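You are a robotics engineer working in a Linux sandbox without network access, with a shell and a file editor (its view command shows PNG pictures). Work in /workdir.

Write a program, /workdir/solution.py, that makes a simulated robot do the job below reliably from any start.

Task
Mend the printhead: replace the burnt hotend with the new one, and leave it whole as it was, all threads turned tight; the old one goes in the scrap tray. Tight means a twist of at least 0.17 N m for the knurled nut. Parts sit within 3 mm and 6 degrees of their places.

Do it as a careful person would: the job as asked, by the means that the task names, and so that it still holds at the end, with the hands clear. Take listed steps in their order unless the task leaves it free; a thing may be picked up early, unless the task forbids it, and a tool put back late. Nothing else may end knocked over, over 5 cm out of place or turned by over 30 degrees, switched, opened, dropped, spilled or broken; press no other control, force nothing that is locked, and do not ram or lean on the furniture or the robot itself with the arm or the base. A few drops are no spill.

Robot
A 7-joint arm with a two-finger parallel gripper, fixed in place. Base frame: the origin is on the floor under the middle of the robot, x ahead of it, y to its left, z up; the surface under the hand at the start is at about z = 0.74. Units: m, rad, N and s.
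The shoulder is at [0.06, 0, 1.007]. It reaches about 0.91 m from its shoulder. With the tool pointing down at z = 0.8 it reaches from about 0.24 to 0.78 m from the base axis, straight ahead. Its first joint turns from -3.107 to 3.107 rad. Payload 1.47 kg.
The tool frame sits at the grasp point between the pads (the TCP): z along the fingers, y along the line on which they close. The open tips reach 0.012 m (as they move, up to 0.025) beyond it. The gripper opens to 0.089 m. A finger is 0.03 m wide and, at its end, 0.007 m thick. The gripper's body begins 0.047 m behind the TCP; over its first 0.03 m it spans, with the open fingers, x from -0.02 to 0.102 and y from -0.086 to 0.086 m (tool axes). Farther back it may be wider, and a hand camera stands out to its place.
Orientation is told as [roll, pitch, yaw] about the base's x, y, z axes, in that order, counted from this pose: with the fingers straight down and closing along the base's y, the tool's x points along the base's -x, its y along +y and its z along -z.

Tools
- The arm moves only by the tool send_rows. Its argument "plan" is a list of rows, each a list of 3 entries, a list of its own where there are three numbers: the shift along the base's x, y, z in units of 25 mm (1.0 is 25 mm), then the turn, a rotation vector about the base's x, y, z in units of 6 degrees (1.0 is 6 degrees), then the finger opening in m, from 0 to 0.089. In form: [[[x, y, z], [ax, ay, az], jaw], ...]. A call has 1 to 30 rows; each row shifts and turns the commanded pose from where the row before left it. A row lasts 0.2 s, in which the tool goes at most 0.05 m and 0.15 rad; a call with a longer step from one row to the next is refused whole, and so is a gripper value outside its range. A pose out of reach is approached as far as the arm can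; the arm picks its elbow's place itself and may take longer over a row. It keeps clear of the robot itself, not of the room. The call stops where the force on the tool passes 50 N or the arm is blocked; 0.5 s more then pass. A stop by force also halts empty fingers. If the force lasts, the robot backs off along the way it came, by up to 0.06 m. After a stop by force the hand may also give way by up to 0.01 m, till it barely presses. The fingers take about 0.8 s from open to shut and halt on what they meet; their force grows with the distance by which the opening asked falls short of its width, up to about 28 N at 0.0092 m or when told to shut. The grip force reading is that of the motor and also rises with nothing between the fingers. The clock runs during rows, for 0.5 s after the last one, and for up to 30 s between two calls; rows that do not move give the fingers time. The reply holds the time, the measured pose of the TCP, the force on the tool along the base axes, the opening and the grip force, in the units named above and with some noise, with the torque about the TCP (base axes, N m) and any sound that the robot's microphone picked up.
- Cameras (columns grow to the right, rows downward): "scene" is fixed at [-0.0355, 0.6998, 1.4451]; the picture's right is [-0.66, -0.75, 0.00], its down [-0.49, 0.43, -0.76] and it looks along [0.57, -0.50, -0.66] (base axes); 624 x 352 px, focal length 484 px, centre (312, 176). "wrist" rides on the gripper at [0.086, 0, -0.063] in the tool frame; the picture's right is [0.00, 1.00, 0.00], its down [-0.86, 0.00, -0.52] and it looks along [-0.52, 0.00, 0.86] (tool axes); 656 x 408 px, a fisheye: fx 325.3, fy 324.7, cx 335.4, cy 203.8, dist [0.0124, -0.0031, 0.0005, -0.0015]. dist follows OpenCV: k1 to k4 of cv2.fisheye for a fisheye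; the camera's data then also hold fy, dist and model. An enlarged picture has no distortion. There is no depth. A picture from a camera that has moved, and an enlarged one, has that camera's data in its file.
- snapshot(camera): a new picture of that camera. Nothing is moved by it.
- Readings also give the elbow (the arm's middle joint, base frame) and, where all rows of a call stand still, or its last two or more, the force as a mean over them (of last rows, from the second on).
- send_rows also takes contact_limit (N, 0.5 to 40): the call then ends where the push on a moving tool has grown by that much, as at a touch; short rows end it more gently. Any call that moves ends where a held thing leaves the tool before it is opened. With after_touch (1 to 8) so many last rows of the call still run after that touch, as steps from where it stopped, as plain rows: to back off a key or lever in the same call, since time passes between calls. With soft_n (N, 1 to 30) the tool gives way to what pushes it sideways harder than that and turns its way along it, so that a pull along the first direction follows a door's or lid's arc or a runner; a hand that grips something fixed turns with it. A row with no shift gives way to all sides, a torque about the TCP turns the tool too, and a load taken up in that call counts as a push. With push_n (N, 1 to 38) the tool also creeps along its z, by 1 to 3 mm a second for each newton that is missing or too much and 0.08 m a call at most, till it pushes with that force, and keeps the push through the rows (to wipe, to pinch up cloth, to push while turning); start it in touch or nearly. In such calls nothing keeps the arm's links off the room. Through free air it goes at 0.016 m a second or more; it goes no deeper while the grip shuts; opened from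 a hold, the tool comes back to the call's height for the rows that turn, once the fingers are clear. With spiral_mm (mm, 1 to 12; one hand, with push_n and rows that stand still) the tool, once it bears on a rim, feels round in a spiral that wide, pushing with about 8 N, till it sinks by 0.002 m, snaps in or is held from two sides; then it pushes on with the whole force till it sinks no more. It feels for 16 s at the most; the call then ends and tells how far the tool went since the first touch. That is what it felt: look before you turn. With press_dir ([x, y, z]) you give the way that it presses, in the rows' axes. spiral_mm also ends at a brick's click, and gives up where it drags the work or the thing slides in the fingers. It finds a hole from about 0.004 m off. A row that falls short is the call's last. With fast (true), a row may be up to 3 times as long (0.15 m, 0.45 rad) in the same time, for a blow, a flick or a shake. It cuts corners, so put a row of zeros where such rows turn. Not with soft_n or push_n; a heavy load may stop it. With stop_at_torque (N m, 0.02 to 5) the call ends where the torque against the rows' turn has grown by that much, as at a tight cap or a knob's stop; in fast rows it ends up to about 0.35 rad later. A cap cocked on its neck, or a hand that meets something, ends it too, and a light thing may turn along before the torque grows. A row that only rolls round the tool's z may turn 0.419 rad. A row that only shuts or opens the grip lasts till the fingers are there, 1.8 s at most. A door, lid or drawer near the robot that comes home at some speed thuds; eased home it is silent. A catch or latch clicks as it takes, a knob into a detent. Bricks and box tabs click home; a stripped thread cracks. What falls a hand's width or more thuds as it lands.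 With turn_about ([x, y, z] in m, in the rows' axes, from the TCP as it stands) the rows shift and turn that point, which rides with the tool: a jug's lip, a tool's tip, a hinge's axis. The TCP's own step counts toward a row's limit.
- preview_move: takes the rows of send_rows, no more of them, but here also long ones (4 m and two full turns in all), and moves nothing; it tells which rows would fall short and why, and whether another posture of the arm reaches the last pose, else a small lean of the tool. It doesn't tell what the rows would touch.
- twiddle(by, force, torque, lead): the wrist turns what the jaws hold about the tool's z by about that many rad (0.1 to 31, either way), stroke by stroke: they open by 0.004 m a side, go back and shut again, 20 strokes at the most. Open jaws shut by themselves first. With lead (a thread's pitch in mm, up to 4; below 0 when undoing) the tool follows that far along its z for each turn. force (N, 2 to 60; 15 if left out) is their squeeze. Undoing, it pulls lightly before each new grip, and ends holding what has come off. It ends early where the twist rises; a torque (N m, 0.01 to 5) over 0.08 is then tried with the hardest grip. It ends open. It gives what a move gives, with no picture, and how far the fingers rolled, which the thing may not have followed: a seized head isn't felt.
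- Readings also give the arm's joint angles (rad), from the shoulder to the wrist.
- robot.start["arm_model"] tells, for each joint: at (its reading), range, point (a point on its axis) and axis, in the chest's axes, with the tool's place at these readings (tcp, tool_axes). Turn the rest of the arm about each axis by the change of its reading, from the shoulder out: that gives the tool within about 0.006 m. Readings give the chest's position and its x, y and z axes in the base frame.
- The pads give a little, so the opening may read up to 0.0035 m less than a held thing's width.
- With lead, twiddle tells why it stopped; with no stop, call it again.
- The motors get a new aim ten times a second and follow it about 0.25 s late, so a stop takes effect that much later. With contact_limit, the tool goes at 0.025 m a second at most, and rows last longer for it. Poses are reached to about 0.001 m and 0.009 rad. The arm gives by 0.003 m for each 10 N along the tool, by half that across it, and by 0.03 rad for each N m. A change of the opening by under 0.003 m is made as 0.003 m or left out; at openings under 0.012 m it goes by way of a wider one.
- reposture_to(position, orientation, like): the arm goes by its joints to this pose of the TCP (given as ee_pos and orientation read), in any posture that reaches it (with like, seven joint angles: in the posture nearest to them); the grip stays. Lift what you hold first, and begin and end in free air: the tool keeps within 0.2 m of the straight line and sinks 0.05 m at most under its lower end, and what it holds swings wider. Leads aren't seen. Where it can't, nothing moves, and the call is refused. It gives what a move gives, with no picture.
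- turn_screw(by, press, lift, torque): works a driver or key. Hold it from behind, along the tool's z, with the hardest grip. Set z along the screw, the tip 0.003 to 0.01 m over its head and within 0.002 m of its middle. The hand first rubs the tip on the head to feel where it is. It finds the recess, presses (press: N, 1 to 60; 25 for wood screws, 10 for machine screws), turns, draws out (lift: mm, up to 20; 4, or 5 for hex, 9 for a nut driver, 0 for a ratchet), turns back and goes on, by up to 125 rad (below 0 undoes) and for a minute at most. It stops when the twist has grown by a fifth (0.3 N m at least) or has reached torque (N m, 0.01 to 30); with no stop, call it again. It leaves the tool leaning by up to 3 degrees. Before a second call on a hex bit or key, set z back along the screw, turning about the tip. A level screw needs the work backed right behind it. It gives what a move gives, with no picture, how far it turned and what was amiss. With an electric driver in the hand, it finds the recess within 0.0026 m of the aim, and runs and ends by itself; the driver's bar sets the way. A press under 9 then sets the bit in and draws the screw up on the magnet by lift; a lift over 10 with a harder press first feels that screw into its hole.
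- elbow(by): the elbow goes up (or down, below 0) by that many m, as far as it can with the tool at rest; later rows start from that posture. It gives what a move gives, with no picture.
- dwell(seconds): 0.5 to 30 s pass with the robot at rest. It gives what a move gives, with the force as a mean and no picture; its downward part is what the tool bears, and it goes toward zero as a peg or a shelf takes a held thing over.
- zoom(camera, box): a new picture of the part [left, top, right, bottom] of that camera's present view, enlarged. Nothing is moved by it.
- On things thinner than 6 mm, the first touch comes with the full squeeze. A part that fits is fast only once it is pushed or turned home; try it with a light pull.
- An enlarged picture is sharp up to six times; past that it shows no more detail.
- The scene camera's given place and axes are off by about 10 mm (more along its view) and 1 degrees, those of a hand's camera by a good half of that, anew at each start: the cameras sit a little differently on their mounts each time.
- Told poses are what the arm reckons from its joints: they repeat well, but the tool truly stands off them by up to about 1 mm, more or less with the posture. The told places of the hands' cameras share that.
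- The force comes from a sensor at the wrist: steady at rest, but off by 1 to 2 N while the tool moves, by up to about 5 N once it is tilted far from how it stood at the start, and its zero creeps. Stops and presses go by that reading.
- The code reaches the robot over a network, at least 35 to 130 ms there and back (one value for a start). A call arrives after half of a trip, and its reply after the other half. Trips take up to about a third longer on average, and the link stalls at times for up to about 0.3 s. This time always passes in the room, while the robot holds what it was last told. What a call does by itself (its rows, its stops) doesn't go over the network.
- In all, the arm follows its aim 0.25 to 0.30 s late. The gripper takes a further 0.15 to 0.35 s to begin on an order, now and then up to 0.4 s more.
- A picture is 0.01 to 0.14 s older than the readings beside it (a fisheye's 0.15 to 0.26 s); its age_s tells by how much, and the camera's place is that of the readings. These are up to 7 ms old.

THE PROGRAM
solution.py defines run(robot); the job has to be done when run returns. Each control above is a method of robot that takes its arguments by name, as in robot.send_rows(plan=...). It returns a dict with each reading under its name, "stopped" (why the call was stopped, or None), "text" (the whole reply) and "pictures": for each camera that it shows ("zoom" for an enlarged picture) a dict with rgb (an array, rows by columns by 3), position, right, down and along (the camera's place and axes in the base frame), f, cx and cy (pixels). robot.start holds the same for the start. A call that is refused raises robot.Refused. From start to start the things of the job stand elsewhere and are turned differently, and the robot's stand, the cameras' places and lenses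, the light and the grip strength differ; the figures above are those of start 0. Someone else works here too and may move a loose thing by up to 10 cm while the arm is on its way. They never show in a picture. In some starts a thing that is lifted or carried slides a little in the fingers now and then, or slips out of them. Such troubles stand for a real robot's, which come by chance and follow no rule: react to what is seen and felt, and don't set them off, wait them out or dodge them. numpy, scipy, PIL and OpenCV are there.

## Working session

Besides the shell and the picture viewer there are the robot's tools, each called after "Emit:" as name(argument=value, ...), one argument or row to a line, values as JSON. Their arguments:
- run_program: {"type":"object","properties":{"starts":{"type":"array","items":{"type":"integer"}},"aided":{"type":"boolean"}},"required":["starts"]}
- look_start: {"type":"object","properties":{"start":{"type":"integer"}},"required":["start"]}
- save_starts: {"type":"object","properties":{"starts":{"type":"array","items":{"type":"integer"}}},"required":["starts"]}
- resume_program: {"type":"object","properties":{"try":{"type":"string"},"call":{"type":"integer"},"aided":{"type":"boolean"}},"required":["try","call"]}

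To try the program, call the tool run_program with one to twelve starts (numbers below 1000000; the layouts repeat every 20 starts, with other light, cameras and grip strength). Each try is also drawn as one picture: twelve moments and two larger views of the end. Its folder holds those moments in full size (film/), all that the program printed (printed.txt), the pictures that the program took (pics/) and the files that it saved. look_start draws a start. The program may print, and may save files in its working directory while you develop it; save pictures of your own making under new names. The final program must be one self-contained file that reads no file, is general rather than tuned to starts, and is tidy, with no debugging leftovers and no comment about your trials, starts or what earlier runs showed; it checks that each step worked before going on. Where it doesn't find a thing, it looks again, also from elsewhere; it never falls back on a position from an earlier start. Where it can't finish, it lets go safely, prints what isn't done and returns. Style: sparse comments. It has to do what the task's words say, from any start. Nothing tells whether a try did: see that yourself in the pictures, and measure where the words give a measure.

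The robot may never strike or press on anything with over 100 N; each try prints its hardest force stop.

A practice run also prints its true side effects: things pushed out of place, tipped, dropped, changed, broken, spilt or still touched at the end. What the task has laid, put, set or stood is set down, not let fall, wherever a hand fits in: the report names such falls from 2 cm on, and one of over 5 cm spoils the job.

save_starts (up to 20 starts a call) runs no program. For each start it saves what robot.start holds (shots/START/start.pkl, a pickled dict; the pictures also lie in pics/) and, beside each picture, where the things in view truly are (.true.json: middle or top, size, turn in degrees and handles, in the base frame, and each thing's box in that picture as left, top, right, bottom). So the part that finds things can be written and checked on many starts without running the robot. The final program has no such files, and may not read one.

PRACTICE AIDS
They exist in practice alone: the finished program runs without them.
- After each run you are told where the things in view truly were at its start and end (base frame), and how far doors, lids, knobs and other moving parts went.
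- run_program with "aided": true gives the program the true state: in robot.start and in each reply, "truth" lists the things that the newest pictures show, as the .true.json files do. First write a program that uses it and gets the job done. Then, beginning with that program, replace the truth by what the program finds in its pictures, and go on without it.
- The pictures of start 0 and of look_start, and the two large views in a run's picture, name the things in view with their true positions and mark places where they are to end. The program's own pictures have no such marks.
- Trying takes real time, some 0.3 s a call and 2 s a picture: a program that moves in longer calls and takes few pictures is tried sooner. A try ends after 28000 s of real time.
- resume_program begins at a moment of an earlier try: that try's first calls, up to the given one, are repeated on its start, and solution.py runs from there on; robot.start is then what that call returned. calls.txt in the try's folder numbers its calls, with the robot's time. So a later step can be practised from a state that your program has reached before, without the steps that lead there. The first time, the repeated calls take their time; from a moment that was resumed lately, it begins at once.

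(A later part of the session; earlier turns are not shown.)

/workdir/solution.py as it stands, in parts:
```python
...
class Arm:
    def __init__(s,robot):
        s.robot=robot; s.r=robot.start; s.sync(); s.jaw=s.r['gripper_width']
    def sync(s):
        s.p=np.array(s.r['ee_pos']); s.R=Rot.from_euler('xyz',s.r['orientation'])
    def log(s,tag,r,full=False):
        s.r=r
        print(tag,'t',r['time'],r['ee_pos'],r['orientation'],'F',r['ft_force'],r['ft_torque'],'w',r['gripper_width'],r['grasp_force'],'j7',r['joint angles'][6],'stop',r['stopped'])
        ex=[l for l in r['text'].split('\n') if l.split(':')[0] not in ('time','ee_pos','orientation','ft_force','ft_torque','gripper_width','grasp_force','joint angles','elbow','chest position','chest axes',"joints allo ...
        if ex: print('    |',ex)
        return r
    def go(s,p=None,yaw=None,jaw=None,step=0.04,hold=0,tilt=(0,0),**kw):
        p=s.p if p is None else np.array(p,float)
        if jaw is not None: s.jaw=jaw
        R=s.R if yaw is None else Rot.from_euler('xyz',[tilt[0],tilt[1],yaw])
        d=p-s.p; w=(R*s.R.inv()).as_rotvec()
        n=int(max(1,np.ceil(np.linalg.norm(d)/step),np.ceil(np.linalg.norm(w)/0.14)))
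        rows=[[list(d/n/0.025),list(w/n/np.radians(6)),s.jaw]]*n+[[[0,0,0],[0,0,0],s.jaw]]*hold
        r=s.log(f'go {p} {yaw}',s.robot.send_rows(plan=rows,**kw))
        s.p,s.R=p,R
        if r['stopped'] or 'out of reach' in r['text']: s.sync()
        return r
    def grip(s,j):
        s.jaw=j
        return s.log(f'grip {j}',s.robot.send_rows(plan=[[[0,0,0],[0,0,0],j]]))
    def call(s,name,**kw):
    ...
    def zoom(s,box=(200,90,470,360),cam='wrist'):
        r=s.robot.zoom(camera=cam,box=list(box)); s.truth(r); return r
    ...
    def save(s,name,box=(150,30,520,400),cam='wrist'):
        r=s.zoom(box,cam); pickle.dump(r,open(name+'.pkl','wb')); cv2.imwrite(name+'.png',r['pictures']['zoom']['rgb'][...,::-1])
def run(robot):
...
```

```bash
cd /workdir
cat > dev1.py <<'EOF'
import numpy as np, cv2, pickle, time
from scipy.spatial.transform import Rotation as Rot
np.set_printoptions(precision=4,suppress=True,linewidth=200)
pi=np.pi
def Rz(a): return Rot.from_euler('z',a).as_matrix()
class Arm:
    def __init__(s,robot,verbose=True):
        s.robot=robot; s.r=robot.start; s.verbose=verbose; s.sync(); s.jaw=s.r['gripper_width']; s.shots={}
    def sync(s):
        s.p=np.array(s.r['ee_pos']); s.R=Rot.from_euler('xyz',s.r['orientation'])
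        q=s.r['joint angles']; y=s.r['orientation'][2]; guess=np.arctan2(s.p[1],s.p[0])-q[6]-pi
        s.yaw=y+2*pi*round((guess-y)/2/pi)
    def log(s,tag,r):
        s.r=r
        ex=[l[:60] for l in r['text'].split('\n') if l.split(':')[0] not in ('time','ee_pos','orientation','ft_force','ft_torque','gripper_width','grasp_force','joint angles','elbow','chest position','chest axes',"joints allow a turn about the tool's z of",'mean force')]
        if s.verbose or r['stopped'] or ex: print(f"{tag} t{r['time']}",*[str(r[k]).replace(' ','') for k in ('ee_pos','orientation','ft_force','ft_torque','gripper_width','grasp_force')],ex or '')
        return r
    def go(s,p=None,yaw=None,jaw=None,step=0.04,hold=0,pitch=0,**kw):
        p=s.p if p is None else np.array(p,float); yaw=s.yaw if yaw is None else yaw
        if jaw is not None: s.jaw=jaw
        n=int(max(1,np.ceil(np.linalg.norm(p-s.p)/step),np.ceil(abs(yaw-s.yaw)/0.13)))
        t0=Rot.from_euler('z',-s.yaw)*s.R; t1=Rot.from_euler('y',pitch); dt=(t1*t0.inv()).as_rotvec()
        n=max(n,int(np.ceil((np.linalg.norm(dt)+abs(yaw-s.yaw))/0.14)))
        Rs=[Rot.from_euler('z',s.yaw+(yaw-s.yaw)*k/n)*Rot.from_rotvec(dt*k/n)*t0 for k in range(n+1)]
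        rows=[[list((p-s.p)/n/0.025),list((Rs[k+1]*Rs[k].inv()).as_rotvec()/np.radians(6)),s.jaw] for k in range(n)]+[[[0,0,0],[0,0,0],s.jaw]]*hold
        for i in range(0,len(rows),30):
            r=s.log(f'go',s.robot.send_rows(plan=rows[i:i+30],**kw))
            if r['stopped'] or 'out of reach' in r['text']: s.sync(); return r
        s.p,s.R,s.yaw=p,Rs[-1],yaw
        return r
    def grip(s,j):
        s.jaw=j
        return s.log(f'grip {j}',s.robot.send_rows(plan=[[[0,0,0],[0,0,0],j]]))
    def call(s,name,**kw):
        return s.log(f'{name}',getattr(s.robot,name)(**kw))
    def shot(s,name,box=None,cam='wrist'):
        r=s.robot.snapshot(camera=cam) if box is None else s.robot.zoom(camera=cam,box=list(box))
        pic=list(r['pictures'].values())[0]
        s.shots[name]=dict(pic=pic,ee=s.r['ee_pos'],rpy=s.r['orientation'],w=s.r['gripper_width'],truth=r.get('truth'))
        pickle.dump(s.shots,open('shots.pkl','wb'))
        return r
    def thing(s,name,r=None):
        t=[t for t in (r or s.r).get('truth',[]) if t['name']==name and 'centre' in t]
        return t[0] if t else None
EOF
cat dev1.py > solution.py; cat >> solution.py <<'EOF'
def run(robot):
    a=Arm(robot,False)
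    c=a.thing('purple clamp'); F=Rz(np.radians(c['yaw'])); o=np.array(c['centre'])*[1,1,0]; psi=np.radians(c['yaw']+90)
    W=lambda u,v,z: o+F@[u,v,z]
    a.go([a.p[0],a.p[1],max(a.p[2],1.06)])
    p=W(0,-0.08,1.03); az=np.arctan2(p[1],p[0])
    a.call('reposture_to',position=list(p),orientation=[0,0,(psi-pi/2+pi)%(2*pi)-pi],like=[az,0,0,1.9,0,1.4,az-psi-pi/2]); a.sync()
    print(a.r['joint angles'],a.yaw-psi)
    a.go(W(0.08,-0.04,1.0),psi-pi/2,hold=1); a.shot('s1')
    a.go(W(0,0,0.88),hold=1); a.shot('c1',(170,20,500,330))
    a.go(W(0,0,0.88),psi-pi,hold=1); a.shot('c2',(170,20,500,330))
    a.go(W(0,0,0.88),psi-1.5*pi,hold=1); a.shot('c3',(170,20,500,330))
    a.go(W(-0.08,-0.04,1.0),hold=1); r=a.shot('s2')
    def show(tag,r=None):
        t=a.thing('new hotend',r); print(tag,t and (t['centre'],t['yaw'],t['tilt']),a.r['ee_pos'],a.r['gripper_width'],a.r['time']); return t
    t=show('start',robot.start)
    for rep in range(3):
        for k in range(3):
            y=np.radians(t['yaw']+90); ax=np.array([np.cos(y),np.sin(y),0]); p=np.array(t['centre'])-0.008*ax
            az=np.arctan2(p[1],p[0]); ys=[az-pi+(q-az+2*pi)%(2*pi)-pi for q in (y,y+pi)]
            vv=(F.T@(p-o))[1]
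            yaw=min(ys,key=lambda q:abs(q-az+pi)) if vv<0.0 else max(ys,key=lambda q:np.cos(q-psi))
            a.go([*p[:2],0.92],yaw,0.036); a.go([*p[:2],0.83],hold=1)
            t2=show('above',a.shot(f'h{rep}{k}',(200,0,470,270)))
            if t2 is None or np.linalg.norm(np.subtract(t2['centre'],t['centre']))<0.002: break
            t=t2
        a.go([*p[:2],0.773],step=0.01,contact_limit=8); a.grip(0); show('gripped',a.shot(f'g{rep}',(230,200,440,400)))
        a.go([*p[:2],0.86],step=0.02); show('lifted')
        q=W([0.0,0.1,-0.05][rep],-0.13,0.86); a.go(q,psi-pi+[0.3,1.2,-0.8][rep]); show('carried',a.shot(f'k{rep}',(230,200,440,400)))
        a.go([*q[:2],0.78]); a.go([*q[:2],0.766],step=0.001,contact_limit=2); a.grip(0.036); a.go([*q[:2],0.9]); t=show('put',a.shot(f'p{rep}'))
        if t is None: t=show('scene',a.shot('sc',None,'scene'))
        if t is None: return
EOF
```

```text
(no output)
```

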